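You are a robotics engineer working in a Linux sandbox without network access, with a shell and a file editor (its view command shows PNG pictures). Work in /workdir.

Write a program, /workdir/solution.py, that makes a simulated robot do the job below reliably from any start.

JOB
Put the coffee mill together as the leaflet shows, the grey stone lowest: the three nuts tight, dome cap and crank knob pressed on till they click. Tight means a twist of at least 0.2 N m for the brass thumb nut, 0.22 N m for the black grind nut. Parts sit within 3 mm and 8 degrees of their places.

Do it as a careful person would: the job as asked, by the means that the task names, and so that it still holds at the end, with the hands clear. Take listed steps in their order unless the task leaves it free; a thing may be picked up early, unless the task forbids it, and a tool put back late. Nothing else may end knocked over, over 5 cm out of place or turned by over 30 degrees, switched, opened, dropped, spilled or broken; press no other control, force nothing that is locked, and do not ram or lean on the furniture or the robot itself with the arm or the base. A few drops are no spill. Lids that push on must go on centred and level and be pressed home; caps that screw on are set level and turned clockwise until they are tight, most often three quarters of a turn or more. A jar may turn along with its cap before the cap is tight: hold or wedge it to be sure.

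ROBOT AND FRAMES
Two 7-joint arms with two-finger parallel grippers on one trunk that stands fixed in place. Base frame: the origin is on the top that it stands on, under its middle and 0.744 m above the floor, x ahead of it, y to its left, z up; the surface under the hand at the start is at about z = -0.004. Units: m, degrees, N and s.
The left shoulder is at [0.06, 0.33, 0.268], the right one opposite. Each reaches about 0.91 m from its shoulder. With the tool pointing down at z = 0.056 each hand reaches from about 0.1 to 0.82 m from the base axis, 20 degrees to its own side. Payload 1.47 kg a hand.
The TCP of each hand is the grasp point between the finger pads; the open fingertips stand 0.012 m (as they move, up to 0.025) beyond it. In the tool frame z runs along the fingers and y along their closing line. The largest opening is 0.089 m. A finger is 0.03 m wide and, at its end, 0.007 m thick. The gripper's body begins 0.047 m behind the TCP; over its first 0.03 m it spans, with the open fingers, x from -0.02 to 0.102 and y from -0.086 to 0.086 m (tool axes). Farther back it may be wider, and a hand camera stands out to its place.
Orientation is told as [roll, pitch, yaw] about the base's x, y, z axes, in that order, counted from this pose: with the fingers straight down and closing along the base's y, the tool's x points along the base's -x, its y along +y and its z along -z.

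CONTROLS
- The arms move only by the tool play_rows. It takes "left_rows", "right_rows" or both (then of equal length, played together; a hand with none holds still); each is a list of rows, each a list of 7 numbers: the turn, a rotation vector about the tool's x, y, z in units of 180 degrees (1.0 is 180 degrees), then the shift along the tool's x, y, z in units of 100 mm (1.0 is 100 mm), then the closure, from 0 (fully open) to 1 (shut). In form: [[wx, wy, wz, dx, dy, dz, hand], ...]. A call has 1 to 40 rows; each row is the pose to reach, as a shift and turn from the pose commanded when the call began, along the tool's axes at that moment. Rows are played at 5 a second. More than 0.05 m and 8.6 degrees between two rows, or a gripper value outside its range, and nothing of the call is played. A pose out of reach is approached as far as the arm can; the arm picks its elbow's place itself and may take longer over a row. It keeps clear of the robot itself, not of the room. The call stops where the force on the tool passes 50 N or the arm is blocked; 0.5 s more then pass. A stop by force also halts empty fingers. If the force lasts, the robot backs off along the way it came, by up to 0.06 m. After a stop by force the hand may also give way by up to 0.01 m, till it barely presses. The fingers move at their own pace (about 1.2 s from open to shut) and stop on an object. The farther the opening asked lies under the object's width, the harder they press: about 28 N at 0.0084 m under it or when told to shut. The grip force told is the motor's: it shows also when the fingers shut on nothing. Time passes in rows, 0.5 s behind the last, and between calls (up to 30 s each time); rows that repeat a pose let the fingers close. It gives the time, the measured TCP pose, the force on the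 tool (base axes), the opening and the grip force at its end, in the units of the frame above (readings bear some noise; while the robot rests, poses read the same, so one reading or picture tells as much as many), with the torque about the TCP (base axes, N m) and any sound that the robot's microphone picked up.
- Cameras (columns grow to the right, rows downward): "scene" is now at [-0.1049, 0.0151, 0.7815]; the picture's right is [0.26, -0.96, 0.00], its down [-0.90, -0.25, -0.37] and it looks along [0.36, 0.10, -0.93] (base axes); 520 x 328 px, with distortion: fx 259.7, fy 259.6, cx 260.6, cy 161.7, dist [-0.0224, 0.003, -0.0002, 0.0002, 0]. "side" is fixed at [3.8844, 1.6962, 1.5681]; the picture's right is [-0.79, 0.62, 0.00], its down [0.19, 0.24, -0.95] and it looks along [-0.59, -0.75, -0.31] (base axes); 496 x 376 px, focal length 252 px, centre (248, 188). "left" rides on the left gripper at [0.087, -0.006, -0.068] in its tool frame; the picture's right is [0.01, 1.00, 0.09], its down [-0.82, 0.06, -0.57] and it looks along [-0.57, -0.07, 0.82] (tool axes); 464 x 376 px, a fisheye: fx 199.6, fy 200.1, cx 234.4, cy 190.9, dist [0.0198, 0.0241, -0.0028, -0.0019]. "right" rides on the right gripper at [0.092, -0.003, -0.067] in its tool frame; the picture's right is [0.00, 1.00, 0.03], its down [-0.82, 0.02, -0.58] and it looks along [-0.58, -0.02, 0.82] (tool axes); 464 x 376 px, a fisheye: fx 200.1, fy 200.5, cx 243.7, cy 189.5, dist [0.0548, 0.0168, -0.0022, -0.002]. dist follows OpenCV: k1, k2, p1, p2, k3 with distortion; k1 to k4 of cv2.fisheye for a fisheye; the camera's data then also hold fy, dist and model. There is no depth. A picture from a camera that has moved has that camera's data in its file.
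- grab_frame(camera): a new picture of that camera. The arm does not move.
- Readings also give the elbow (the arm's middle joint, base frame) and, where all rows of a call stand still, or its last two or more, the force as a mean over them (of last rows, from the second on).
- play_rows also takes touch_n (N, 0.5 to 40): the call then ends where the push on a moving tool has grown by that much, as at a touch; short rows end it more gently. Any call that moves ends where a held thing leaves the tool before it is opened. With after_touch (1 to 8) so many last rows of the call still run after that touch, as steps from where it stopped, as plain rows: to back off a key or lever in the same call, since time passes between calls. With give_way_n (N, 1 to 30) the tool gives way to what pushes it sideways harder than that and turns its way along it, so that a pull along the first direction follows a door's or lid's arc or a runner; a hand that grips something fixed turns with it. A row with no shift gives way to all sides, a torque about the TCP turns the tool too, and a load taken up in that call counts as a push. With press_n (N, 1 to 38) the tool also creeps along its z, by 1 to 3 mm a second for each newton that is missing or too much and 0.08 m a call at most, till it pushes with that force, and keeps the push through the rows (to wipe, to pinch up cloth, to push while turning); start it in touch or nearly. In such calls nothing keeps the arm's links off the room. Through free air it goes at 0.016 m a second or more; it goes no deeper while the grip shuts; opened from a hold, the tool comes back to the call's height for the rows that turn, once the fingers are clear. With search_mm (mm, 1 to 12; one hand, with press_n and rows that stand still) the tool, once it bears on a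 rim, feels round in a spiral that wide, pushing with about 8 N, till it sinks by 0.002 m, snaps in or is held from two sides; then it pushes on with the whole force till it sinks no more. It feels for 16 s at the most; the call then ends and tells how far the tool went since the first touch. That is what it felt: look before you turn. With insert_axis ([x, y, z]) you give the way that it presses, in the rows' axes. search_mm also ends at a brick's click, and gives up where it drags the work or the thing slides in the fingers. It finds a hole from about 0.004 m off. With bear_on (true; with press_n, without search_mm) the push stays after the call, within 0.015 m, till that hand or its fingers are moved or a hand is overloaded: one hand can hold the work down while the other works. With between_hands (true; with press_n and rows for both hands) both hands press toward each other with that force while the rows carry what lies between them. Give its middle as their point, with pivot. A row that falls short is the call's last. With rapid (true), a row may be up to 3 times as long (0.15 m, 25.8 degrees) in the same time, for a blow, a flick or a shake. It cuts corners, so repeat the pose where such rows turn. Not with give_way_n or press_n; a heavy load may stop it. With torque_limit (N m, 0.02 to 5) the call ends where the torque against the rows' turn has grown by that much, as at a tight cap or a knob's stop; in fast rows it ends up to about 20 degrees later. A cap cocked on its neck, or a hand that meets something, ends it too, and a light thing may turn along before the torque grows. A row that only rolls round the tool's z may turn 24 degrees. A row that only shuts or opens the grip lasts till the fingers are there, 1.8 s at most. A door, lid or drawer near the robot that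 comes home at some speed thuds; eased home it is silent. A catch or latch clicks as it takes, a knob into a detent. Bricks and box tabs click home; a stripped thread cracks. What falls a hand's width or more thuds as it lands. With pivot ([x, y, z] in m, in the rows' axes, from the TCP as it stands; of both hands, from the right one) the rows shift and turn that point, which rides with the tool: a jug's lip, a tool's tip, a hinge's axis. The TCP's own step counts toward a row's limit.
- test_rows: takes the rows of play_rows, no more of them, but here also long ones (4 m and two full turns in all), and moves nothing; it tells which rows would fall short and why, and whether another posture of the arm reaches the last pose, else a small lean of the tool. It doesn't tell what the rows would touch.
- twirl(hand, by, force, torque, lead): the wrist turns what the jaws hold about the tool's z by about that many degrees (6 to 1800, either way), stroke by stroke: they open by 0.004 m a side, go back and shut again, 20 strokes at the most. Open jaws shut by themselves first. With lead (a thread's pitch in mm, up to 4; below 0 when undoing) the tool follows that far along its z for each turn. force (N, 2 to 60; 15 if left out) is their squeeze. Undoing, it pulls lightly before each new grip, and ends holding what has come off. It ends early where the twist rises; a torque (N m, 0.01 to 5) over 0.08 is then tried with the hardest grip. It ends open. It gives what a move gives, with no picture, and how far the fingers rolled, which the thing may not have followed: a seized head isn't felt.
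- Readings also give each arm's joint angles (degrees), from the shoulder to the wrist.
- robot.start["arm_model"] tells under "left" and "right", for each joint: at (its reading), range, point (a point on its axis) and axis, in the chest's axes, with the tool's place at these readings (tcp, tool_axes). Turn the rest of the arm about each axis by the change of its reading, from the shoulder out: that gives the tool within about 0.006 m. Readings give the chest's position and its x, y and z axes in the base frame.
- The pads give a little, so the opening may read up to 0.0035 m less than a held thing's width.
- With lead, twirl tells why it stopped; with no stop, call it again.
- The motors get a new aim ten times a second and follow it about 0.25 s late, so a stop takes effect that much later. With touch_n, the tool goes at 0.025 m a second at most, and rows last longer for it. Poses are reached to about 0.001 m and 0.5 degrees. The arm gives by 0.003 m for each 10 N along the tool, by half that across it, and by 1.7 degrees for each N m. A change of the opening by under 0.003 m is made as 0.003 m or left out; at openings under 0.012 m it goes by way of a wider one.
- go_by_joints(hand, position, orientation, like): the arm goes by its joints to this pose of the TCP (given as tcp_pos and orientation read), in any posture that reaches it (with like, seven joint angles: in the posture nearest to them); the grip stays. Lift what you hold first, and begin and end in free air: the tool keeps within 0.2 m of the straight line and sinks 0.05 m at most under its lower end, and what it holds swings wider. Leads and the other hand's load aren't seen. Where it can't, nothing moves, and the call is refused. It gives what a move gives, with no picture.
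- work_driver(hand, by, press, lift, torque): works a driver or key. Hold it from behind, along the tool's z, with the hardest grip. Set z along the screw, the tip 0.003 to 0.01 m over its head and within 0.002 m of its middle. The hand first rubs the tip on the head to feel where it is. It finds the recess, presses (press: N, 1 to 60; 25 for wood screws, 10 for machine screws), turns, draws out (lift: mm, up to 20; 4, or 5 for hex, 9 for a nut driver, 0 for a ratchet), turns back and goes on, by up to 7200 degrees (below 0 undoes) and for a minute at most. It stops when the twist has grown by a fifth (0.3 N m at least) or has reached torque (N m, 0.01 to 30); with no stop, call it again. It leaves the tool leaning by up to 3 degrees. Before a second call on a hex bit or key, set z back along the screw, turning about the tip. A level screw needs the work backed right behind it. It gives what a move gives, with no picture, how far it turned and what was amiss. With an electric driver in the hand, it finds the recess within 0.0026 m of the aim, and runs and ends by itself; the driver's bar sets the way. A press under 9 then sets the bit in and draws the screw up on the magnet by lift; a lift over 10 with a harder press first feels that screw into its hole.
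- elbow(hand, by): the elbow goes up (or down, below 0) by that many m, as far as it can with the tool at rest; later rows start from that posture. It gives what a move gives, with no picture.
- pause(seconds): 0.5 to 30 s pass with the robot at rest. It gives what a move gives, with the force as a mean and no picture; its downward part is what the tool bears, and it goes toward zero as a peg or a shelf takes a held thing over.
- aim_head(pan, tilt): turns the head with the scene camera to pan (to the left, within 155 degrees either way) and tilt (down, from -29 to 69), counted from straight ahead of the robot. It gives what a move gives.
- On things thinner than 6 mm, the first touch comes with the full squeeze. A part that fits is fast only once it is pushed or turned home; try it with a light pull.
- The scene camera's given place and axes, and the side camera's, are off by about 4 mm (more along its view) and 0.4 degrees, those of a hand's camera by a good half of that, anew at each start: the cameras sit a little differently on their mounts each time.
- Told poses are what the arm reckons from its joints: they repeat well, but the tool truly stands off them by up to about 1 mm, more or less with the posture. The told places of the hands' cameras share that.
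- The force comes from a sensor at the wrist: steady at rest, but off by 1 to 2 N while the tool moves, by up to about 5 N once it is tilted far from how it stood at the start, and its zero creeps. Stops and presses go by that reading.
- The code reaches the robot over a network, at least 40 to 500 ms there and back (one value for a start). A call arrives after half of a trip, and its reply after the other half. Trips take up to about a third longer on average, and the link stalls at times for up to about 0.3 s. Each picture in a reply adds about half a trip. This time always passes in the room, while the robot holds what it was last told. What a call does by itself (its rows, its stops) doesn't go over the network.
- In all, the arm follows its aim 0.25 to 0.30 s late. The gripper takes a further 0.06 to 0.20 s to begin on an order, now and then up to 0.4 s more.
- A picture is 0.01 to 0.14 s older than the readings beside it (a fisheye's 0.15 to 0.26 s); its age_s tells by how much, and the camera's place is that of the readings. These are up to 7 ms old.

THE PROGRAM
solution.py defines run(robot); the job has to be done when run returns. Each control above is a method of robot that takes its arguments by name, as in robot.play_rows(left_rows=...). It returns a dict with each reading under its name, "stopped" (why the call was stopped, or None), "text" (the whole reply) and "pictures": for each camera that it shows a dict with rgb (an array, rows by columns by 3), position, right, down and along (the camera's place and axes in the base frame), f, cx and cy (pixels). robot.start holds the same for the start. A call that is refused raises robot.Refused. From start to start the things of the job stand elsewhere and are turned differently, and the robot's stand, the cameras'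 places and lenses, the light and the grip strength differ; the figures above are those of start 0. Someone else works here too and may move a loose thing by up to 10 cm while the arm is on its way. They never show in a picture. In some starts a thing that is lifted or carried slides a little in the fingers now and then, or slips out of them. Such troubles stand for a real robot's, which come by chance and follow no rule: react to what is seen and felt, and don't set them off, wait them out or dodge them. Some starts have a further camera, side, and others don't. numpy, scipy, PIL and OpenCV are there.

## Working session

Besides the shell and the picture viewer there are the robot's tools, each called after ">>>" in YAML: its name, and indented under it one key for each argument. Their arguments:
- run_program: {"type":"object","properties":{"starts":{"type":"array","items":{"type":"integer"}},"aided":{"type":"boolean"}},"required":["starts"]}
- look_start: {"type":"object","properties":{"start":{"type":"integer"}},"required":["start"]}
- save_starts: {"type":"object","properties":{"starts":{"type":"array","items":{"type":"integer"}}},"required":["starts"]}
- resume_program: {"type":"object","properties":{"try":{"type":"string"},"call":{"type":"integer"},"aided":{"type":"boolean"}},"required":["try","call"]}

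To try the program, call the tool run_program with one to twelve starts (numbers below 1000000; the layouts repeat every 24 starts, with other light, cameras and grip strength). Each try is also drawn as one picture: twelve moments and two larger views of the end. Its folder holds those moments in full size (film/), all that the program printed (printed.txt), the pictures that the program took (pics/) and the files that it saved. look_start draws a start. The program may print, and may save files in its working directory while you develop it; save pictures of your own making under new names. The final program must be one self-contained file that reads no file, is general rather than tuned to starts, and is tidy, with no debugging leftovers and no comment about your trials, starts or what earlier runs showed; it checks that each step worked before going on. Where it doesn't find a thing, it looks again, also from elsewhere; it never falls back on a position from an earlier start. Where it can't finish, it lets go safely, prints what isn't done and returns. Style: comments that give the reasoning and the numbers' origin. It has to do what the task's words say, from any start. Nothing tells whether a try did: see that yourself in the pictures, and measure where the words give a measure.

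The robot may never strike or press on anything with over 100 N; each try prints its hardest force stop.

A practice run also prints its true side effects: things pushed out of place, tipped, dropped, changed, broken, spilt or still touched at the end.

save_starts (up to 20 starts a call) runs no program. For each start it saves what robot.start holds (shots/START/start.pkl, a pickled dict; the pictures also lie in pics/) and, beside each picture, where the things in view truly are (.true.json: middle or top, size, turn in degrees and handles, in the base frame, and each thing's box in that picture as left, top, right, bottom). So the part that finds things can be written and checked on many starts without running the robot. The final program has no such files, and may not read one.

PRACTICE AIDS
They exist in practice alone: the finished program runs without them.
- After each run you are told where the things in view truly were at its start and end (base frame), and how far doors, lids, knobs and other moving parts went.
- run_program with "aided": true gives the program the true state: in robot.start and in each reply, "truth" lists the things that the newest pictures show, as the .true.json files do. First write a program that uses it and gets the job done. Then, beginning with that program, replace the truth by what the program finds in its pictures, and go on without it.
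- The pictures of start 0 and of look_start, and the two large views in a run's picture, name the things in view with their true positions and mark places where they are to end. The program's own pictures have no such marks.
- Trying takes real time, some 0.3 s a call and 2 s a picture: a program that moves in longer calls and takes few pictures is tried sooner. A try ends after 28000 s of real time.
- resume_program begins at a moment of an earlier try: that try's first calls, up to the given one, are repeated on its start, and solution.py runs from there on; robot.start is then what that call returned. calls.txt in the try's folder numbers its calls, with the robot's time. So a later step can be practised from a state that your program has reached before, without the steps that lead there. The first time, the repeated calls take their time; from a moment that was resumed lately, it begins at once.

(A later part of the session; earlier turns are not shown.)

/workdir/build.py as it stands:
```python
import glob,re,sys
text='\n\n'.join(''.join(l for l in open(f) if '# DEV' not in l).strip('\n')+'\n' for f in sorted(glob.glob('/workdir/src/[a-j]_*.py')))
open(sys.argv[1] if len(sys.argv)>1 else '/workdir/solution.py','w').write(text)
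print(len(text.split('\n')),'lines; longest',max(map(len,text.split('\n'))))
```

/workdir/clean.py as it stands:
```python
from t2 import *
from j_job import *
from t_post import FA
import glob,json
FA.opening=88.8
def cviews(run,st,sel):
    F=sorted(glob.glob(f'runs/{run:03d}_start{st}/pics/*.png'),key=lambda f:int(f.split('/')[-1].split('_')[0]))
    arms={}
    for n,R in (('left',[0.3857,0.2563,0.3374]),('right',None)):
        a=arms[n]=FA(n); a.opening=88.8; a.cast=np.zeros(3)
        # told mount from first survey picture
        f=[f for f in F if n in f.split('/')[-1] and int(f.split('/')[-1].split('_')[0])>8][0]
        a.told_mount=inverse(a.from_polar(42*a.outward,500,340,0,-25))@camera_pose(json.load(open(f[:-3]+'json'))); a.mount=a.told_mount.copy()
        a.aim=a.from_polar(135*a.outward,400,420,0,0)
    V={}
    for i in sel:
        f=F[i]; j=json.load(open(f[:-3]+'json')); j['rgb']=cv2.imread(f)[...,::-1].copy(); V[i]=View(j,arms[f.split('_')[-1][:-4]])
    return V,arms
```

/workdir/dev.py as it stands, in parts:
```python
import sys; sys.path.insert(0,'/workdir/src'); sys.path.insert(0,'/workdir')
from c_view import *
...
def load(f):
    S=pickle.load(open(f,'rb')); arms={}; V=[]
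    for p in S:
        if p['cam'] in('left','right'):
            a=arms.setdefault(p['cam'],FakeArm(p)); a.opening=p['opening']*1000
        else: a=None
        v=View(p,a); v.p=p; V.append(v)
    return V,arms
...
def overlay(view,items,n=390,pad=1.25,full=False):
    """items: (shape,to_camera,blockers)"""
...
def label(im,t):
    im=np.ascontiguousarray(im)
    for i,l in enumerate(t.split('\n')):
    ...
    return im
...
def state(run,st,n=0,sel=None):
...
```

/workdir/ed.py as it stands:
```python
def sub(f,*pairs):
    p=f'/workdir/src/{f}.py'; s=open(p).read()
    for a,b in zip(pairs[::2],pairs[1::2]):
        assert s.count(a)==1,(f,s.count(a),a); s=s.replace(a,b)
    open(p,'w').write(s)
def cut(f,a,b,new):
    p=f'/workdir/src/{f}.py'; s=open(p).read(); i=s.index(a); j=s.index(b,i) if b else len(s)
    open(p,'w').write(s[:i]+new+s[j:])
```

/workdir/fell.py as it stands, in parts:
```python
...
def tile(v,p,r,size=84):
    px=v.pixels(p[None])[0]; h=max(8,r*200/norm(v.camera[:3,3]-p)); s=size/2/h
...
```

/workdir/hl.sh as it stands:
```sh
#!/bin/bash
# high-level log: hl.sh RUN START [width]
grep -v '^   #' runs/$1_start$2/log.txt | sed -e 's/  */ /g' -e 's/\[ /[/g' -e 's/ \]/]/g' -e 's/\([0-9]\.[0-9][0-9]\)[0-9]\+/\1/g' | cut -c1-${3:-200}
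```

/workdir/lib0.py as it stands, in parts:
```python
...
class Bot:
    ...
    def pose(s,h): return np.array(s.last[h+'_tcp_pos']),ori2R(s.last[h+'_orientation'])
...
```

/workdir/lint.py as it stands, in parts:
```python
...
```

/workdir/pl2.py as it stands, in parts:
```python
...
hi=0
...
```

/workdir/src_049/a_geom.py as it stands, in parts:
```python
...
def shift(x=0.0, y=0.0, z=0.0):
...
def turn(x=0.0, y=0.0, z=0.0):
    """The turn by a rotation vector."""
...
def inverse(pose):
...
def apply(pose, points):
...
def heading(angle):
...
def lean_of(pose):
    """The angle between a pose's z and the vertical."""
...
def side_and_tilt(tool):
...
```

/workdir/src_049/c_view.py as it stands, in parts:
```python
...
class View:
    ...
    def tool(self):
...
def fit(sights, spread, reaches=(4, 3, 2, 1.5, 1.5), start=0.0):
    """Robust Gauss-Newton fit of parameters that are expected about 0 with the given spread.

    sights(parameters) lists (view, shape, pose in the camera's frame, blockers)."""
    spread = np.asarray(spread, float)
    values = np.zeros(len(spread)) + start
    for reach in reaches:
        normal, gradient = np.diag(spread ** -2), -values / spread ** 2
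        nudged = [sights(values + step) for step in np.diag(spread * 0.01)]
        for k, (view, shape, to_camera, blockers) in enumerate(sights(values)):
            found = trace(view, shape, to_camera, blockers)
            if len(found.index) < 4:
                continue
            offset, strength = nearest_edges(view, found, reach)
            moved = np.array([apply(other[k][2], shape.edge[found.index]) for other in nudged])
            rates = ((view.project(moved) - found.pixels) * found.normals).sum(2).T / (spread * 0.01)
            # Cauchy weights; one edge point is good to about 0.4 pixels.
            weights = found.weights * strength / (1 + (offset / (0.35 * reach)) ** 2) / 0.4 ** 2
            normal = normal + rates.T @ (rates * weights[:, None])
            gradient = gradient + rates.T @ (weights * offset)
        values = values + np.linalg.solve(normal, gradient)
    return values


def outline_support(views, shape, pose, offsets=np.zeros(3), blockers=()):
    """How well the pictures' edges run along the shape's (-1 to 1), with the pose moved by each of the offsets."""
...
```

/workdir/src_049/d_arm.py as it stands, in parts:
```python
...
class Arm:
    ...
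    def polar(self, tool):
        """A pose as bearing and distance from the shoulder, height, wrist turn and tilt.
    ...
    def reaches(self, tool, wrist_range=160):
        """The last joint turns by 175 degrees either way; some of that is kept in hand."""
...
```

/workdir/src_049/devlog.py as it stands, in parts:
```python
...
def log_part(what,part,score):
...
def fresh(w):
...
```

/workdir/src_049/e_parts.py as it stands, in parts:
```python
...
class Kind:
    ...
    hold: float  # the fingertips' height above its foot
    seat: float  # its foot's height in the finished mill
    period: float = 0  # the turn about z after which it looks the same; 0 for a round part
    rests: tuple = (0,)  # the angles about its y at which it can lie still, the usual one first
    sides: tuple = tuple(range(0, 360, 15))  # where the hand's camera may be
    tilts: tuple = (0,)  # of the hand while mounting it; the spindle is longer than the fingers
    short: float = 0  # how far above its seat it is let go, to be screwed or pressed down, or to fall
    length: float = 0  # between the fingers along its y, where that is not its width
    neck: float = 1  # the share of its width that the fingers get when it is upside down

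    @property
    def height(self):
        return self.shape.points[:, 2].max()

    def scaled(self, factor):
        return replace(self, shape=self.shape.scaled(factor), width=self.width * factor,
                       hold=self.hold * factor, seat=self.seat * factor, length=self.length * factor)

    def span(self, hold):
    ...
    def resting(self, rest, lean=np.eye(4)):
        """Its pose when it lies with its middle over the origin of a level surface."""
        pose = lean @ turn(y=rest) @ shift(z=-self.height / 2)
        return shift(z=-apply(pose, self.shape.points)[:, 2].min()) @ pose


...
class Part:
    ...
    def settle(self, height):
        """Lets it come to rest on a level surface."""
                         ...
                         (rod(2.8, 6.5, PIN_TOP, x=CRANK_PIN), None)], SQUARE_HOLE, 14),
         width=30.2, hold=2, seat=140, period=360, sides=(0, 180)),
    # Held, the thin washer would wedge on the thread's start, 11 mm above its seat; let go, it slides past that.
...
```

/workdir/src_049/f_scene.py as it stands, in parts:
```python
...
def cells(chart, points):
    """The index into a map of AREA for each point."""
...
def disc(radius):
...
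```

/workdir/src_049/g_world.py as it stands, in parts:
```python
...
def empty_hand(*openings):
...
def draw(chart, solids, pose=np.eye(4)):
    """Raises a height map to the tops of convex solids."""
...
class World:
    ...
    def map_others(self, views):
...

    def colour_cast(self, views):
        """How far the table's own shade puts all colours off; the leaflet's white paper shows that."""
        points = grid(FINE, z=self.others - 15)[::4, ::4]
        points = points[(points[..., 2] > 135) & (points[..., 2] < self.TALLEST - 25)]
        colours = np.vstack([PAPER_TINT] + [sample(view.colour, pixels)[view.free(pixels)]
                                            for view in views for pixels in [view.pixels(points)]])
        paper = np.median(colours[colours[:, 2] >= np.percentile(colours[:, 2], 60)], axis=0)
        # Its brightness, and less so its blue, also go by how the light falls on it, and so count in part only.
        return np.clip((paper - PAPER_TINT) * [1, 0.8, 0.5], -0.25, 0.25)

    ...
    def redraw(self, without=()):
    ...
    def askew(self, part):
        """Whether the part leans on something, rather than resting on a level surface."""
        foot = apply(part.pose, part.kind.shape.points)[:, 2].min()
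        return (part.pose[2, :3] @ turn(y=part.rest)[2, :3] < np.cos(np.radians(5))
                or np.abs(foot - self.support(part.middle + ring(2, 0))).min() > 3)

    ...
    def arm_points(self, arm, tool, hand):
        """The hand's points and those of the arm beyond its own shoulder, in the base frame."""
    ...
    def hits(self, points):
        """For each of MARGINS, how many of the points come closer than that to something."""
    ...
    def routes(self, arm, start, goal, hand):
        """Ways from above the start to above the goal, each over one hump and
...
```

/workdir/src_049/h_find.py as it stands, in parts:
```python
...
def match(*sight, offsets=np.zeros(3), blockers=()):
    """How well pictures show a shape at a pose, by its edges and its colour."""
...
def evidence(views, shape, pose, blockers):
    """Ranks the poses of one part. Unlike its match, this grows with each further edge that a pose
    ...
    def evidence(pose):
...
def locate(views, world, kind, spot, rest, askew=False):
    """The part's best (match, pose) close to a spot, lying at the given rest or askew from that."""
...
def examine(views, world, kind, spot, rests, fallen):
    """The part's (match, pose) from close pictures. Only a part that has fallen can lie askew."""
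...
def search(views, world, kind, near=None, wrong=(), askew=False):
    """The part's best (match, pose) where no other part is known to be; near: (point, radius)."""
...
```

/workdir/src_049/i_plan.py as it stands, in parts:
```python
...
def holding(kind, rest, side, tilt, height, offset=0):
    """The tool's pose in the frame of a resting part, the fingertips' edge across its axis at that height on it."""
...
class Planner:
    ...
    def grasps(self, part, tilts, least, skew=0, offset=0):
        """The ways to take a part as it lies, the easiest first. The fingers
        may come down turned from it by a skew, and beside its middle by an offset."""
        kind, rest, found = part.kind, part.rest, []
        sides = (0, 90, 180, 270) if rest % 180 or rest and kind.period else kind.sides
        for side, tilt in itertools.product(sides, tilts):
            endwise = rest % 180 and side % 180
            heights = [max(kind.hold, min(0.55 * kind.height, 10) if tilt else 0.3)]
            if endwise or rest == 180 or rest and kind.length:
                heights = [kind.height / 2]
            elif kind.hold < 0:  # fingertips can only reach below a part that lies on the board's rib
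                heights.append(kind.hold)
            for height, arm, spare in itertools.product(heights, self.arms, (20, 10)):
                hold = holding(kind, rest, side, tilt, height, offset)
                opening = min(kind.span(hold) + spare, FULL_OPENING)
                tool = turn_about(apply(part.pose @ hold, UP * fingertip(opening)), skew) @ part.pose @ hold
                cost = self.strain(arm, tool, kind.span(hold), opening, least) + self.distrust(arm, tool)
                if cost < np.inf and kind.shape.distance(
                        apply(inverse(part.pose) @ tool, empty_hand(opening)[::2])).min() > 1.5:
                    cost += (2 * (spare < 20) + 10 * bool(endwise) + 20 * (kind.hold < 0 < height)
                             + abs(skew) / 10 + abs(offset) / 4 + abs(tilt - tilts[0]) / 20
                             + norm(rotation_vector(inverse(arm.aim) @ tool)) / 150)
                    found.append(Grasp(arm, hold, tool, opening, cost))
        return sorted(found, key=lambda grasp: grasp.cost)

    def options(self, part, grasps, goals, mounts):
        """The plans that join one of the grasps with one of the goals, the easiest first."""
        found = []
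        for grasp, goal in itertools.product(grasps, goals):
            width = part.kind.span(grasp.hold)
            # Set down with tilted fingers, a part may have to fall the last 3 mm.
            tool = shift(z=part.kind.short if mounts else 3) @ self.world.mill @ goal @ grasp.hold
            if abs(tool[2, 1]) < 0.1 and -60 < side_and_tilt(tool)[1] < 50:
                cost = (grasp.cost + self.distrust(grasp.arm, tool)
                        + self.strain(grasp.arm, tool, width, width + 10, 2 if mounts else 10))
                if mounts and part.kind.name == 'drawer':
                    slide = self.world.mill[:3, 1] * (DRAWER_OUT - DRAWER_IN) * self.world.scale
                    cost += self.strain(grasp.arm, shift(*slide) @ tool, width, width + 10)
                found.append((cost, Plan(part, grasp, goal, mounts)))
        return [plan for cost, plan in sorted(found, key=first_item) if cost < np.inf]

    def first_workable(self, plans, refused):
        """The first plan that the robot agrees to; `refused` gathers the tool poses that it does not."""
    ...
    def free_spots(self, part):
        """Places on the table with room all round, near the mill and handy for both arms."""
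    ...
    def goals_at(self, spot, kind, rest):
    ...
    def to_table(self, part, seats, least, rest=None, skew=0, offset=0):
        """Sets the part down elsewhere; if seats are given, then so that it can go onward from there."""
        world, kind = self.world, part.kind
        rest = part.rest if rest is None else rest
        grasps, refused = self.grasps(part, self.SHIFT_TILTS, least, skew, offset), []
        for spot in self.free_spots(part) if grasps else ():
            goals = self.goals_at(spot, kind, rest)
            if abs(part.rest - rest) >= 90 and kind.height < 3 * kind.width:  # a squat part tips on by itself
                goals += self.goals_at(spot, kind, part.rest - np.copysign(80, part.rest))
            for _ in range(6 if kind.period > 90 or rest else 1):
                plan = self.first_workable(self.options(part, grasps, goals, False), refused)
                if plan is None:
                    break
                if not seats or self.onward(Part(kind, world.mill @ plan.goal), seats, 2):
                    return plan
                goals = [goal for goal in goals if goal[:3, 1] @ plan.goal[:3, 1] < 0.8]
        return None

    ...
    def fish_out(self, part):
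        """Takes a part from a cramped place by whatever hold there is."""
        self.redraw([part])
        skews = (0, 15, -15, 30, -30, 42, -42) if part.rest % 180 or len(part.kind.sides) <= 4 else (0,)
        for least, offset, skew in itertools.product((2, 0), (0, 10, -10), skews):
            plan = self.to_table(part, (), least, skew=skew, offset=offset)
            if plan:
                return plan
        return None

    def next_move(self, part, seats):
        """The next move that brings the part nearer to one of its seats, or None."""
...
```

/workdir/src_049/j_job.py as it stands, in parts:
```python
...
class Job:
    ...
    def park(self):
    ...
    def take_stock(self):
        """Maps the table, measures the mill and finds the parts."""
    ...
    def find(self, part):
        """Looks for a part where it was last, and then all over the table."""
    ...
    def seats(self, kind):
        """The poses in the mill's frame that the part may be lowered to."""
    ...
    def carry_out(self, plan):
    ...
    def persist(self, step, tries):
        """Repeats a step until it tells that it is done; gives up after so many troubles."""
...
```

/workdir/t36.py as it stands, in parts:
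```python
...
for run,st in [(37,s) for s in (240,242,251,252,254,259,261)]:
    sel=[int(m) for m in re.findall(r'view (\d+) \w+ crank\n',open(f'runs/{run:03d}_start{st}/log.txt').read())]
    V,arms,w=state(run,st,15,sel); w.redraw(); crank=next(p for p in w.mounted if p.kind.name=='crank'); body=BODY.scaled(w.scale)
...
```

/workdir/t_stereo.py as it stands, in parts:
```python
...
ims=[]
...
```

View /workdir/v/a.png

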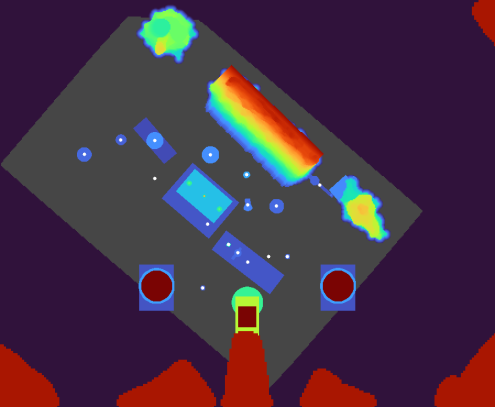

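```bash
cd /workdir && cat > t44.py <<'EOF'
from clean import *
w,arms=pickle.load(open('/tmp/w448.pkl','rb')); fresh(w); d=w.loose[0]; k=d.kind
P=Planner(w,list(arms.values()),lambda a,g,h:next(w.routes(a,a.aim,g,h),None)); P.redraw(w.loose)
for side in (90,270):
  for tilt in (0,25,35,-25,-45,-55):
    out=[]
    for a in arms.values():
        t=d.pose@holding(k,0,side,tilt,12); o=k.width+10
        out.append(f"{a.name[0]} reach {int(a.reaches(t))} tw{a.polar(t)[3]:.0f}"+(f" arm{w.hits(w.arm_points(a,t,empty_hand(o)))[:2]}" if a.reaches(t) else ''))
    print(side,tilt,'hand',w.hits(apply(t,empty_hand(o)))[:3],out)
EOF
python t44.py; grep -n "def hits" -B22 -A22 src/g_world.py | cut -d- -f2- | grep -v "^$" | head -60
```

```text
90 0 hand [553 590 625] ['l reach 0 tw-167', 'r reach 1 tw135 arm[553 590]']
90 25 hand [550 571 606] ['l reach 0 tw-167', 'r reach 0 tw134']
90 35 hand [453 478 525] ['l reach 0 tw-167', 'r reach 0 tw133']
90 -25 hand [406 450 506] ['l reach 0 tw-167', 'r reach 1 tw136 arm[406 450]']
90 -45 hand [225 254 322] ['l reach 0 tw-167', 'r reach 0 tw136']
90 -55 hand [174 204 255] ['l reach 0 tw-167', 'r reach 0 tw136']
270 0 hand [548 580 622] ['l reach 0 tw13', 'r reach 1 tw-45 arm[548 580]']
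270 25 hand [403 452 504] ['l reach 0 tw13', 'r reach 1 tw-44 arm[403 452]']
270 35 hand [310 348 411] ['l reach 0 tw13', 'r reach 1 tw-44 arm[310 348]']
270 -25 hand [547 564 600] ['l reach 1 tw13 arm[547 564]', 'r reach 0 tw-46']
270 -45 hand [401 418 452] ['l reach 0 tw13', 'r reach 0 tw-47']
270 -55 hand [350 374 411] ['l reach 0 tw13', 'r reach 0 tw-47']
    def in_sight(self, camera, points):
        """Which points have nothing tall between them and the camera."""
        rays = (points + (camera[:3, 3] - points) * share for share in np.arange(0.06, 0.95, 0.06))
        return np.all([self.fixed[cells(self.fixed, ray)] < ray[..., 2] for ray in rays], axis=0)
    def shows(self, view, points):
        return view.free(view.pixels(points)) & self.in_sight(view.camera, points)
    def arm_points(self, arm, tool, hand):
        """The hand's points and those of the arm beyond its own shoulder, in the base frame."""
        posture = arm.posture(tool)
        if not posture:
            return apply(tool, hand)
        corner, elbow, wrist = posture[1]
        centres = np.r_[np.linspace(arm.shoulder, corner, 7), np.linspace(elbow, wrist, 8)]
        links = np.r_[(centres[:, None] + self.LINK).reshape(-1, 3), apply(tool, -UP * arm.HAND) + 1.35 * self.LINK]
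        return np.r_[apply(tool, hand), links[norm((links - arm.shoulder)[:, :2]) > 90]]
    def depth(self, points, level):
        """How far the points reach down into the things, these widened by MARGINS[level]."""
        return (self.charts[level][cells(self.ground, points)] - points[:, 2]).max()
204:    def hits(self, points):
        """For each of MARGINS, how many of the points come closer than that to something."""
        index, heights = cells(self.ground, points), points[:, 2]
        return np.array([np.count_nonzero(np.maximum(chart[index], self.table_z) > heights) for chart in self.charts])
    def floor(self, arm, place, hand, level):
        """The least height at which the hand passes a place."""
        points = self.arm_points(arm, arm.from_polar(*place), hand)
        return place[2] + max(self.depth(points, level) + 25, self.table_z + self.clearance - points[:, 2].min())
    @staticmethod
    def detours(arm, *ends):
        """The corners of the straight way between two places, and of ways that swing round things."""
        yield []
        for distance in (430, 330, 530):
            yield [np.r_[end[0], distance, end[2:4], max(end[4], -25)] for end in ends]
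        # Between its own shoulder and the robot's post, the hand passes only with its camera turned inward.
        inner = min(ends, key=lambda end: end[0] * arm.outward)
        if inner[0] * arm.outward < -100:
            yield [np.r_[end[0], 215, end[2], np.copysign(150, inner[3]), 0] for end in ends]
    def routes(self, arm, start, goal, hand):
        """Ways from above the start to above the goal, each over one hump and
```

```bash
cd /workdir && cat > e1.py <<'EOF'
from ed import *
sub('e_parts', "    neck: float = 1  # the share of its width that the fingers get when it is upside down\n",
 "    neck: float = 1  # the share of its width that the fingers get when it is upside down\n    prop: float = 0  # the angle by which its pin props it up when it is upside down\n",
 "        pose = lean @ turn(y=rest) @ shift(z=-self.height / 2)\n", "        pose = lean @ turn(y=rest + self.prop * (rest == 180)) @ shift(z=-self.height / 2)\n",
 "period=360, sides=(0, 180)),", "period=360, rests=(0, 180), sides=(0, 180), prop=4.5),")
sub('g_world', "part.pose[2, :3] @ turn(y=part.rest)[2, :3]", "part.pose[2, :3] @ part.kind.resting(part.rest)[2, :3]")
sub('i_plan', "        sides = (0, 90, 180, 270) if rest % 180 or rest and kind.period else kind.sides\n",
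 "        # The fingers barely span the drawer's length, so an upright one is taken that way only as a last resort.\n"
 "        sides = (0, 90, 180, 270) if rest % 180 or kind.length and (rest or not least) else kind.sides\n",
 """            if abs(part.rest - rest) >= 90 and kind.height < 3 * kind.width:  # a squat part tips on by itself
                goals += self.goals_at(spot, kind, part.rest - np.copysign(80, part.rest))
""", """            # The hand tilts by 110 degrees at the most. A squat part tips on by itself from 10 degrees
            # short of a quarter turn, and the crank once it is stood on its end and leans 15 degrees over.
            if abs(part.rest - rest) >= 90 and kind.height < 3 * kind.width:
                turned = np.copysign(105 if part.rest - rest == 180 else 80, part.rest)
                goals += self.goals_at(spot, kind, part.rest - turned)
""",
 "-60 < side_and_tilt(tool)[1] < 50", "abs(side_and_tilt(tool)[1]) < 58")
EOF
python e1.py; cat > t45.py <<'EOF'
from clean import *
w,arms=pickle.load(open('/tmp/w448.pkl','rb')); fresh(w); d=w.loose[0]
P=Planner(w,list(arms.values()),lambda a,g,h:next(w.routes(a,a.aim,g,h),None))
J=Job.__new__(Job); J.world=w
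def show(p,t):
    print(None if p is None else (p.part.kind.name,p.grasp.arm.name,p.mounts,round(p.grasp.cost,1),p.grasp.arm.polar(p.grasp.tool).round(),p.grasp.arm.polar(P.world.mill@p.goal@p.grasp.hold).round(),round(lean_of(p.goal))),f'{time.time()-t:.0f}s',flush=True)
t=time.time(); show(P.next_move(d,J.seats(d.kind)),t)
# crank
V,arms=cviews(51,452,list(range(158,219))); _,_,w=state(45,380,9,[]); J.world=w
for a in arms.values(): a.mill=w.mill; a.cast=w.colour_cast([V[i] for i in range(177,213,2)])
c=next(p for p in w.loose if p.kind.name=='crank'); c.pose=c.guess=None; w.redraw(); k=c.kind
for idx,spot,fallen in (((163,164,165),None,1),((166,167,168),None,1),((213,214,215),None,1),((216,),None,0),((161,),(481,-147),0),((158,),(225,342),0)):
    vs=[V[i] for i in idx]
    if idx[0]==163: s,p=search(vs,w,k,(np.array([460,30,0]),200)); sp=Part(k,p).middle
    else: s,p=examine(vs,w,k,sp if spot is None else np.r_[spot,3.],k.rests,bool(fallen))
    ev=[round(evidence(vs,k.shape,locate(vs,w,k,Part(k,p).middle,r)[1],())) for r in k.rests]
    print(idx,round(s,2),Part(k,p).middle,Part(k,p).rest,w.askew(Part(k,p)),ev)
    if idx[0]==166: pose=p
P=Planner(w,list(arms.values()),lambda a,g,h:next(w.routes(a,a.aim,g,h),None)); c.pose=pose
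for _ in range(4):
    t=time.time(); p=P.next_move(c,J.seats(k)); show(p,t)
    if p is None or p.mounts: break
    p.part.pose=w.mill@p.goal; p.part.settle(w.table_z)
EOF
timeout 570 python t45.py 2>&1 | tail -16 | cut -c1-250
```

```text
None 3s
(163, 164, 165) 0.52 [464.25  37.59   3.93] 0 False [114, 153]
(166, 167, 168) 0.25 [465.82  39.21  -1.82] 180 False [-30, 68]
(213, 214, 215) 0.27 [463.32  35.53  -1.82] 180 False [32, 61]
(216,) 0.23 [466.82  41.05   3.93] 0 False [52, 63]
(161,) 0.42 [ 490.39 -144.26    3.93] 0 False [103, 105]
(158,) 0.37 [222.86 339.45   3.93] 0 False [100, 88]
('crank', 'left', False, np.float64(1.9), array([-36., 499.,  23.,  84., -15.]), array([-42., 519.,  23.,  -3., -15.]), 176) 4s
('crank', 'right', False, np.float64(4.8), array([ 37., 501.,  21.,  98., -55.]), array([ 27., 481.,  81.,  63.,  54.]), 75) 0s
('crank', 'right', True, np.float64(0.9), array([ 24., 469.,  20.,  66.,   0.]), array([ 58., 602., 160.,  31.,   0.]), 0) 0s
```

```bash
cd /workdir; sed -i 's/for side in (90,270)/for side in (0,180)/; s/o=k.width+10/o=88.8/' t44.py && python t44.py | cut -c1-150; cat > t46.py <<'EOF'
from clean import *
V,arms=cviews(51,452,list(range(158,219))); _,_,w=state(45,380,9,[])
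for a in arms.values(): a.mill=w.mill; a.cast=w.colour_cast([V[i] for i in range(177,213,2)])
c=next(p for p in w.loose if p.kind.name=='crank'); c.pose=c.guess=None; w.redraw(); k=c.kind; ims=[]
for i in (166,167,168,213,214,215):
    r=[]
    for rest in (0,180):
        s,p=locate([V[i]],w,k,np.array([464,38,3.]),rest); r.append(f'{s:.2f}/{evidence([V[i]],k.shape,p,()):.0f}')
    ims.append(label(overlay(V[i],[(k.shape,inverse(V[i].camera)@p,())],330),f"{i} {' '.join(r)} e{outline_support([V[i]],k.shape,p):.2f}"))
wr('v/a.png',tile(ims,3))
EOF
python t46.py 2>&1 | tail -3
```

```text
0 0 hand [144 169 269] ['l reach 0 tw103', 'r reach 1 tw43 arm[144 169]']
0 25 hand [283 325 421] ['l reach 0 tw102', 'r reach 1 tw42 arm[289 331]']
0 35 hand [578 640 755] ['l reach 0 tw102', 'r reach 1 tw42 arm[590 652]']
0 -25 hand [690 748 870] ['l reach 0 tw104', 'r reach 0 tw45']
0 -45 hand [1468 1574 1786] ['l reach 0 tw105', 'r reach 0 tw46']
0 -55 hand [1641 1758 2014] ['l reach 0 tw105', 'r reach 0 tw46']
180 0 hand [508 533 625] ['l reach 0 tw-77', 'r reach 1 tw-137 arm[508 533]']
180 25 hand [1050 1107 1238] ['l reach 0 tw-76', 'r reach 0 tw-135']
180 35 hand [1324 1450 1694] ['l reach 0 tw-76', 'r reach 0 tw-135']
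180 -25 hand [149 178 257] ['l reach 0 tw-78', 'r reach 1 tw-138 arm[155 184]']
180 -45 hand [586 627 738] ['l reach 0 tw-78', 'r reach 0 tw-139']
180 -55 hand [791 847 970] ['l reach 0 tw-79', 'r reach 0 tw-139']
```

View /workdir/v/a.png

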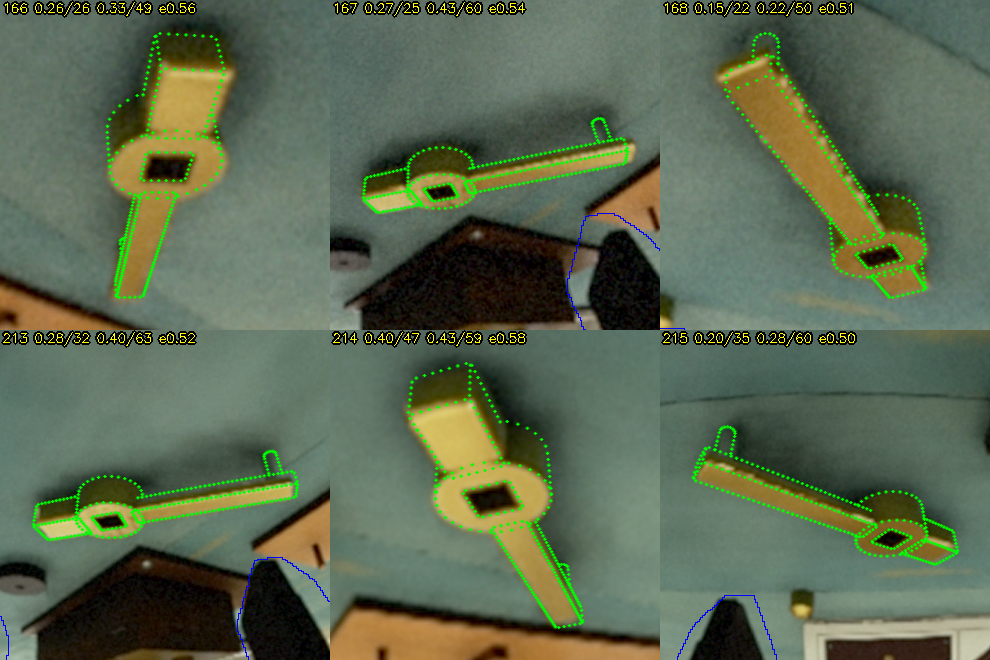

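```bash
cd /workdir && cat > t47.py <<'EOF'
from clean import *
import re
V,arms=cviews(51,452,list(range(158,219))); _,_,w=state(45,380,9,[])
c=next(p for p in w.loose if p.kind.name=='crank'); c.pose=c.guess=None; w.redraw(); k=c.kind
for idx in ((166,167,168),(213,214,215)):
    out=[]
    for prop in (4.5,5.5,6.5,7.5,8.5):
        k2=replace(k,prop=prop); e=0
        for i in idx:
            s,p=locate([V[i]],w,k2,np.array([464,38,3.]),180); e+=evidence([V[i]],k.shape,p,())
        out.append(round(e))
    print(out)
for run,st in ((47,411),(46,400),(43,365),(37,242),(36,216)):
    txt=open(f'runs/{run:03d}_start{st}/log.txt').read().split('\n'); last=[]
    for l in txt:
        m=re.search(r'view (\d+) \w+ confirm crank',l)
        if m: last.append(int(m[1]))
        m=re.match(r'close crank (\S+) \[(.*?)\]',l)
        if m and last:
            V,arms,w=state(run,st,9,last+list(range(0,36,2))); c=next(p for p in w.loose if p.kind.name=='crank'); c.pose=c.guess=None; w.redraw(); k=c.kind
            vs=[V[i] for i in last]; sp=np.array(m[2].split(),float); s,p=examine(vs,w,k,sp,k.rests,True)
            print(st,len(vs),m[1],'->',round(s,2),Part(k,p).rest,w.askew(Part(k,p)),[round(evidence(vs,k.shape,locate(vs,w,k,sp,r)[1],())) for r in k.rests],l[l.find('lean'):][:14],flush=True)
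        if l.startswith('close'): last=[]
EOF
cat > t48.py <<'EOF'
from clean import *
w,arms=pickle.load(open('/tmp/w448.pkl','rb')); fresh(w); d=w.loose[0]; k=d.kind
V,_=cviews(51,448,list(range(0,45))+[108,113]); first=[v for i,v in V.items() if 335<v.tool[2,3]<345 and i<45][-36:]
new=w.others.copy(); w.map_others(first); old=w.others
xs,ys=np.arange(-150,41,12),np.arange(-90,91,15)
for ch in (new,old):
    for y in ys: print(f'{y:4d}',' '.join(f'{max(0,ch[cells(ch,apply(d.pose,[x,y,0]))]):3.0f}' for x in xs))
    print('    ',' '.join(f'{x:3d}'[-3:] for x in xs))
EOF
(timeout 500 python t47.py > /tmp/o1 2>&1 & timeout 500 python t48.py > /tmp/o2 2>&1; wait); tail -22 /tmp/o1 | cut -c1-160; tail -30 /tmp/o2 | cut -c1-120
```

```text
[159, 165, 166, 158, 136]
[181, 179, 177, 171, 160]
411 3 0.55 -> 0.55 0 False [242, 93] lean 0/0
411 3 0.38 -> 0.5 180 False [90, 222] lean 0/176
Traceback (most recent call last):
  File "/workdir/t48.py", line 3, in <module>
    V,_=cviews(51,448,list(range(0,45))+[108,113]); first=[v for i,v in V.items() if 335<v.tool[2,3]<345 and i<45][-36:]
        ~~~~~~^^^^^^^^^^^^^^^^^^^^^^^^^^^^^^^^^^^^
  File "/workdir/clean.py", line 17, in cviews
    f=F[i]; j=json.load(open(f[:-3]+'json')); j['rgb']=cv2.imread(f)[...,::-1].copy(); V[i]=View(j,arms[f.split('_')[-1]
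                                                                                                   ~~~~^^^^^^^^^^^^^^^^^
KeyError: 'scene'
```

```bash
cd /workdir; sed -i 's/prop=4.5)/prop=5)/' src/e_parts.py; sed -i 's/list(range(0,45))/list(range(4,45))/' t48.py; timeout 500 python t48.py 2>&1 | tail -30 | cut -c1-120
```

```text
 -90   0   0   0   0   0   0   0   0   0   0   0   0   0   0   0   0
 -75   0   0   0   0   0   0   0   0   0   0   0   0   0   0   0   0
 -60   0   9  78  72  72 160  32  22   0   0   0   6   0   0   0   0
 -45   0  19 146 154 173 171 168  95   9  19   9  66  71  77   4   0
 -30  93 155 158 165 173 171 168 164  82  72  72  75  83  77  32   0
 -15 160 163 174 190 190 188 168 165  93  85  83  85  77   4   0   0
   0 170 174 182 192 196 195 176 170  93  85  85  81  19   0   0   0
  15 176 176 176 178 178 176 176 174 167  85  83  22   0   0   0   0
  30 158 171 176 176 173 173 168 157 112  90  82   9   0   0   0   0
  45  19  22 170 176 144 141  74  69   4   0   0   0   0   0   0   0
  60   0   0   0   0   9  65  67   4   0   0   0   0   0   0   0   0
  75   0   0   0   0   0   0   0   0   0   0   0   0   0   0   0   0
  90   0   0   0   0   0   0   0   0   0   0   0   0   0   0   0   0
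     150 138 126 114 102 -90 -78 -66 -54 -42 -30 -18  -6   6  18  30
 -90   0   0   0   0   0   0   0   0   0   0   0   0   0   0   0   0
 -75   0   0   0   0   0   0   0   0   0   0   0   0   0   0   0   0
 -60   0   0  22 154 165 161 160 157  19   0   0   0   0   0   0   0
 -45   6  22 169 168 171 167 163 162 162  19   0   0   0   0   0   0
 -30 156 168 171 171 171 171 166 162 143  22   0   0   0   0   0   0
 -15 167 169 194 189 198 196 170 164 138   4   0   0   0   0   0   0
   0 167 171 193 195 193 193 170 169 138   9   0   0   0   0   0   0
  15 171 176 178 178 188 189 170 163 146 138   0   0   0   0   0   0
  30 173 178 178 178 178 181 184 167 138 108   0   0   0   0   0   0
  45   0   9 172 177 175 175 176 150   6  19   0   0   0   0   0   0
  60   0   0   0  22  65  65 144 108   0   0   0   0   0   0   0   0
  75   0   0   0   0   0   0   4   4   0   0   0   0   0   0   0   0
  90   0   0   0   0   0   0   0   0   0   0   0   0   0   0   0   0
     150 138 126 114 102 -90 -78 -66 -54 -42 -30 -18  -6   6  18  30
```

```bash
cd /workdir && cat > e1.py <<'EOF'
from ed import *
sub('g_world', "    def colour_cast(self, views):", '''    def take_off_map(self, part):
        """A part close by a tall thing may have been mapped as a low spur of that thing."""
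        covered = draw(np.full_like(self.others, self.NOTHING), part.kind.shape.corners, part.pose)
        if np.mean((self.others > covered)[covered > self.NOTHING]) > 0.3:
            near = cv2.dilate(covered, disc(12)) > self.NOTHING
            self.others[near & (self.others < self.table_z + 120)] = self.NOTHING

    def colour_cast(self, views):''')
sub('i_plan', '''whatever hold there is."""
        self.redraw([part])''', '''whatever hold there is."""
        self.world.take_off_map(part)
        self.redraw([part])''')
EOF
python e1.py; sed -i 's/; P.redraw(w.loose)/; w.take_off_map(d); P.redraw(w.loose)/' t44.py; python t44.py | cut -c1-110 | grep " 0 hand\| 25 hand\|-25 hand"; sed -n 1,7p t45.py > t49.py; python t49.py
```

```text
0 0 hand [57 67 96] ['l reach 0 tw103', 'r reach 1 tw43 arm[57 67]']
0 25 hand [241 276 347] ['l reach 0 tw102', 'r reach 1 tw42 arm[247 282]']
0 -25 hand [582 621 700] ['l reach 0 tw104', 'r reach 0 tw45']
180 0 hand [426 433 453] ['l reach 0 tw-77', 'r reach 1 tw-137 arm[426 433]']
180 25 hand [ 944  981 1056] ['l reach 0 tw-76', 'r reach 0 tw-135']
180 -25 hand [112 133 185] ['l reach 0 tw-78', 'r reach 1 tw-138 arm[118 139]']
('drawer', 'right', False, np.float64(17.6), array([ -2., 361.,  36.,  42.,  -0.]), array([ 26., 239.,  36.,   4.,  -0.]), 0) 2s
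```

```bash
cd /workdir; cat > solution.py <<'EOF'
import sys; sys.path.insert(0,'/workdir/src')
from j_job import *
L.resume='/workdir/runs/047_start410/state0.pkl'
def run(robot):
    job=Job(robot); job.take_stock(); w,P=job.world,job.planner
    c=next(p for p in w.loose if p.kind.name=='crank'); k=c.kind
    P.in_drawer_lane=lambda pts: np.zeros(pts.shape[:-1],bool)
    def flip():
        if c.pose is None: job.find(c)
        if c.rest==180: return True
        P.redraw([c]); g=P.grasps(c,P.SHIFT_TILTS,6)
        for spot in P.free_spots(c):
            plan=P.first_workable(P.options(c,g,P.goals_at(spot,k,108),False),[])
            if plan: job.carry_out(plan); c.pose=None; return False
        spot=next(P.free_spots(c)); goals=P.goals_at(spot,k,0); goals=[x for x in goals if (w.mill@x)[:3,0]@heading(30)>0.8]
        job.carry_out(P.first_workable(P.options(c,g,goals,False),[]))
    def right():
        if c.pose is None: job.find(c)
        plan=P.next_move(c,job.seats(k))
        if plan.mounts:
            c.last_seen=c.middle; log_part('expected',c,0); c.pose=None; job.find(c); return c.rest==0
        job.carry_out(plan)
    for n in range(3):
        job.persist(flip,4); log('FLIPPED'); job.persist(right,6); log('RIGHTED')
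    job.park()
EOF
```

```text
(no output)
```

>>> resume_program:
  try: "047_start410"
  call: 304
  aided: true

```text
start 410: the program crashed; ended at 3445 s after 1313 calls; force stops 0; side effects: none; picture: runs/053_start410/film.png
truly, at the start (base frame, m): grounds drawer middle [0.432, 0.369, 0.014], turned 53.0 degrees; grey bed stone middle [0.284, 0.393, 0.005], turned 10.0 degrees; white runner stone middle [0.188, 0.327, 0.005], turned 119.0 degrees; square drive sleeve middle [0.285, 0.066, 0.047], turned 41.0 degrees; stone casing middle [0.195, 0.246, 0.016], turned -146.0 degrees; copper hopper middle [0.56, 0.514, 0.016], turned -101.0 degrees; feed worm middle [0.201, 0.552, 0.022], turned -180.0 degrees; mill crank middle [0.405, -0.069, 0.008], turned 170.0 degrees; thrust washer middle [0.262, 0.006, 0.015], turned -119.0 degrees; red spacer middle [0.348, 0.048, 0.003], turned -135.0 degrees; brass thumb nut middle [0.104, -0.098, 0.005], turned -24.0 degrees; brass thumb nut middle [0.196, 0.145, 0.005], turned 85.0 degrees; black grind nut middle [0.441, 0.127, 0.004], turned 161.0 degrees; dome cap middle [0.503, 0.133, 0.005], turned 104.0 degrees; crank knob middle [0.481, -0.181, 0.01], turned -177.0 degrees; parts board middle [0.256, -0.045, 0.011], turned -97.0 degrees
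truly, at the end (base frame, m): grounds drawer middle [0.432, 0.369, 0.014], turned 53.0 degrees; grey bed stone middle [0.284, 0.393, 0.005], turned 10.0 degrees; white runner stone middle [0.188, 0.327, 0.005], turned 119.0 degrees; square drive sleeve middle [0.285, 0.066, 0.047], turned 41.0 degrees; stone casing middle [0.195, 0.246, 0.016], turned -146.0 degrees; copper hopper middle [0.56, 0.514, 0.016], turned -101.0 degrees; mill crank middle [0.445, -0.017, 0.01], turned -130.0 degrees; thrust washer middle [0.262, 0.006, 0.015], turned -119.0 degrees; red spacer middle [0.348, 0.048, 0.003], turned -135.0 degrees; brass thumb nut middle [0.104, -0.098, 0.005], turned -24.0 degrees; brass thumb nut middle [0.196, 0.145, 0.005], turned 85.0 degrees; black grind nut middle [0.441, 0.127, 0.004], turned 161.0 degrees; dome cap middle [0.503, 0.133, 0.005], turned 104.0 degrees; crank knob middle [0.481, -0.181, 0.01], turned -177.0 degrees; parts board middle [0.256, -0.045, 0.011], turned -97.0 degrees; leaflet middle [0.674, 0.195, 0.122], turned -101.0 degrees
8  0.01] j[37, 15, 2, 110, 0, 56, -91] 
   #0 t3429.7 r13815 play_rows {'left_rows': 4, 'touch_n': 12} p[467.5  -3.4  87.4] o[18.5  0.9 50.3] w52.8 g0.1 F[-0.3 -0.8  0.2] T[ 0.12 -0.08 -0.03] j[37, 34, 3, 91, -1, 73, -90] 
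   #0 t3432.9 r13818 play_rows {'left_rows': 1} p[467.3  -3.2  83.5] o[18.5  0.9 50.3] w52.8 g0.1 F[-0.4 -0.3  0.1] T[ 0.07 -0.1  -0.01] j[37, 35, 3, 91, -1, 73, -90] 
   #0 t3435.9 r13821 play_rows {'left_rows': 10, 'touch_n': 5} p[467.3  -3.5  32.6] o[18.6  0.9 50.3] w52.8 g0.2 F[-0.6 -0.3  0. ] T[ 0.06 -0.12 -0.02] j[37, 39, 3, 92, -1, 67, -90] 
final crank 0.10 [464.  -1.  18.] 
   #0 t3439.8 r13825 play_rows {'left_rows': 1} p[468.   -3.9  33.8] o[18.5  0.8 50.3] w15.1 g27.9 F[ 0.5 -1.   1.8] T[ 0.07 -0.16 -0.03] j[37, 39, 3, 92, -1, 67, -90] 
TROUBLE pick crank Trouble('it is not held')
   #0 t3441.2 r13826 play_rows {'left_rows': 8, 'touch_n': 4} p[467.5  -3.5  33.8] o[18.7  0.8 50.3] w15.1 g27.9 F[-0.8  0.4  1.3] T[ 0.07 -0.08 -0.01] j[37, 39, 3, 92, -1, 67, -90] stopped in row 2 (left hand): the force on the tool changed by as much as was asked; the commanded pose now lies on the row's line, as far along as the tool got
   #0 t3443.0 r13828 play_rows {'left_rows': 1} p[467.7  -3.6  33.8] o[18.7  0.8 50.3] w42.9 g0.0 F[-0.4 -0.2  0.1] T[ 0.05 -0.1  -0.01] j[37, 39, 3, 92, -1, 67, -90] 
   #0 t3444.7 r13829 play_rows {'left_rows': 4} p[467.5  -4.1  89.1] o[18.7  0.8 50.3] w42.9 g0.1 F[-0.4 -0.2  0.1] T[ 0.05 -0.09 -0.01] j[36, 34, 4, 91, -1, 74, -90] 
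Traceback (most recent call last):
  File "solution.py", line 24, in run
    job.persist(flip,4); log('FLIPPED'); job.persist(right,6); log('RIGHTED')
    ~~~~~~~~~~~^^^^^^^^
  File "/workdir/src/j_job.py", line 669, in persist
    if step():
       ~~~~^^
  File "solution.py", line 16, in flip
    job.carry_out(P.first_workable(P.options(c,g,goals,False),[]))
    ~~~~~~~~~~~~~^^^^^^^^^^^^^^^^^^^^^^^^^^^^^^^^^^^^^^^^^^^^^^^^^
  File "/workdir/src/j_job.py", line 622, in carry_out
    self.pick(plan.part, plan.grasp)
    ~~~~~~~~~^^^^^^^^^^^^^^^^^^^^^^^
  File "/workdir/src/j_job.py", line 340, in pick
    self.check_load(arm)
    ~~~~~~~~~~~~~~~^^^^^
  File "/workdir/src/j_job.py", line 348, in check_load
    raise Trouble('it is not held')
d_arm.Trouble: it is not held
```

```bash
cd /workdir && cp solution.py ex_flip.py; cp sol_051.py solution.py; ./hl.sh 053 410 150 | grep -v "^ test\|^guess" | head -70
```

```text
grep: runs/053_start410/log.txt: No such file or directory
```

```bash
cd /workdir; cp runs/053_start410/printed.txt runs/053_start410/log.txt; ./hl.sh 053 410 135 | grep -v "^ test\|^guess" | head -64; python pl2.py 53 410 0 60 | cut -c1-900
```

```text
PLAN crank left [263.65 115.23] 0.5 [-47.55 548.85 23.16 37.06 -0.] [-45.76 536.03 23.16 -74.24 -0.]
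close crank 0.59 [429. -74. 8.] 
final crank 0.73 [429. -74. 8.] 
gripped crank w-0.2
inhand crank 0.61 [-0.25 -0.19 0.86 -0.11] 0.65 [0.24 -0.64 1.08 -0.12] 0.65
arrived crank w-0.2 | was 
PLAN crank left [273.57 110.92] 4.4 [-47.54 541.05 24.28 107.54 -55.] [-43.56 530.69 92.65 103.56 53.]
close crank 0.75 [433. -57. 8.] 
final crank 0.85 [433. -57. 8.] 
gripped crank w-0.2
inhand crank 0.65 [0.48 0.15 -1.47 0.17] 0.69 [0.1 0.53 -1.2 0.16] 0.69
arrived crank w-0.2 | was 
close crank 0.15 [460. 3. 4.] 
 tries [(-43, 0), (-9, 14), (-21, 175), (9, 166)]
close crank 0.10 [289. -69. 7.] 
 tries [(-21, 0), (-9, 2), (-60, 175), (-30, 160)]
close crank 0.09 [316. -79. 3.] 
 tries [(-45, 0), (-14, 3), (-39, 175), (-7, 154)]
close crank 0.22 [463. -0. 19.] 
 tries [(-20, 0), (3, 18), (-62, 175), (-39, 159)]
close crank 0.08 [218. 70. 14.] 
 tries [(-31, 0), (-14, 9), (-97, 175)]
close crank 0.21 [622. 368. 8.] 
 tries [(52, 0), (37, 11), (16, 175)]
close crank 0.19 [589. 197. 13.] 
 tries [(46, 0), (54, 5), (15, 175)]
close crank 0.19 [574. 128. 8.] 
 tries [(24, 0), (13, 175)]
TROUBLE confirm crank Trouble('it was not found')
close crank 0.16 [460. 3. 4.] 
 tries [(-42, 0), (-14, 15), (-9, 175), (12, 168)]
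close crank 0.10 [289. -71. 7.] 
 tries [(-34, 0), (-11, 2), (-76, 175), (-17, 159)]
close crank 0.11 [285. -108. 8.] 
 tries [(-47, 0), (-13, 2), (-46, 175), (-20, 170)]
close crank 0.19 [464. 0. 12.] 
 tries [(-11, 0), (4, 19), (-38, 175), (-16, 161)]
close crank 0.08 [218. 63. 15.] 
 tries [(-41, 0), (-29, 8), (-102, 175), (-30, 174)]
close crank 0.20 [622. 368. 15.] 
 tries [(41, 0), (42, 1), (18, 175)]
close crank 0.19 [589. 196. 13.] 
 tries [(43, 0), (55, 5), (15, 175), (5, 158)]
close crank 0.16 [574. 101. 11.] 
 tries [(42, 0), (46, 15), (22, 175), (4, 169)]
TROUBLE confirm crank Trouble('it was not found')
close crank 0.18 [461. -1. 20.] 
 tries [(-22, 0), (1, 19), (-35, 175)]
close crank 0.09 [297. -31. 11.] 
 tries [(-19, 0), (-2, 15), (-53, 175), (-26, 156)]
close crank 0.12 [266. -48. 14.] 
 tries [(-25, 0), (-4, 15), (-51, 175), (9, 147)]
close crank 0.20 [464. 0. 12.] 
 tries [(-7, 0), (6, 20), (-38, 175), (-19, 163)]
close crank 0.10 [218. 24. 10.] 
 tries [(-39, 0), (0, 15), (-99, 175), (-41, 155)]
close crank 0.15 [572. 109. 13.] 
 tries [(43, 0), (44, 10), (30, 175), (11, 170)]
close crank 0.21 [622. 368. 8.] 
 tries [(54, 0), (40, 11), (18, 175)]
close crank 0.19 [595. 225. 8.] 
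 tries [(19, 0), (10, 175)]
TROUBLE confirm crank Trouble('it was not found')
close crank 0.17 [458. 7. 16.] 
 0#349l(297,31,100) 1#351l(297,31,100) 2#353r(-229,-610,410) 3#362l(438,-85,71) 4#367l(437,-84,16) 5#375l(423,-58,46) 6#393l(438,-65,82) 7#397l(437,-67,27) 8#409l(451,-41,112) 9#421l(456,-39,219) 10#427l(442,-48,219) 11#432l(433,-33,220) 12#439l(435,-24,55) 13#447l(485,-22,55) 14#455l(483,28,55) 15#463l(321,-24,70) 16#471l(323,-74,70) 17#479l(273,-76,70) 18#487l(284,-142,70) 19#495l(326,-115,70) 20#503l(299,-73,70).................................... 57#643r(469,-25,63) 58#652r(469,30,64) 59#660r(434,9,64) 60#668r(206,59,72)
```

```bash
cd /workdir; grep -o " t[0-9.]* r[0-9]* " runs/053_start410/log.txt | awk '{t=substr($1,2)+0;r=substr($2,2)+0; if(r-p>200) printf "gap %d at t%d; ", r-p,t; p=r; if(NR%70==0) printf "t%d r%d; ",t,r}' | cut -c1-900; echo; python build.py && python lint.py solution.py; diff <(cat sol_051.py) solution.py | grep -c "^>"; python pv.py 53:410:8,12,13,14
```

```text
gap 341 at t504; gap 326 at t710; gap 412 at t770; t782 r1379; gap 728 at t829; t1084 r2350; gap 287 at t1122; gap 566 at t1186; gap 419 at t1259; gap 404 at t1360; t1439 r4297; gap 335 at t1488; gap 408 at t1548; gap 648 at t1608; t1757 r5854; gap 275 at t1898; gap 606 at t1960; gap 406 at t2034; t2086 r7370; gap 430 at t2138; gap 301 at t2312; gap 422 at t2372; gap 644 at t2431; t2484 r9669; gap 269 at t2716; gap 573 at t2781; t2806 r10763; gap 411 at t2851; gap 488 at t2927; gap 392 at t3058; gap 928 at t3117; t3175 r13323; gap 258 at t3405; 

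2424 lines; longest 120
used once: []
undefined: {'trouble', 'refusal'}
20
```

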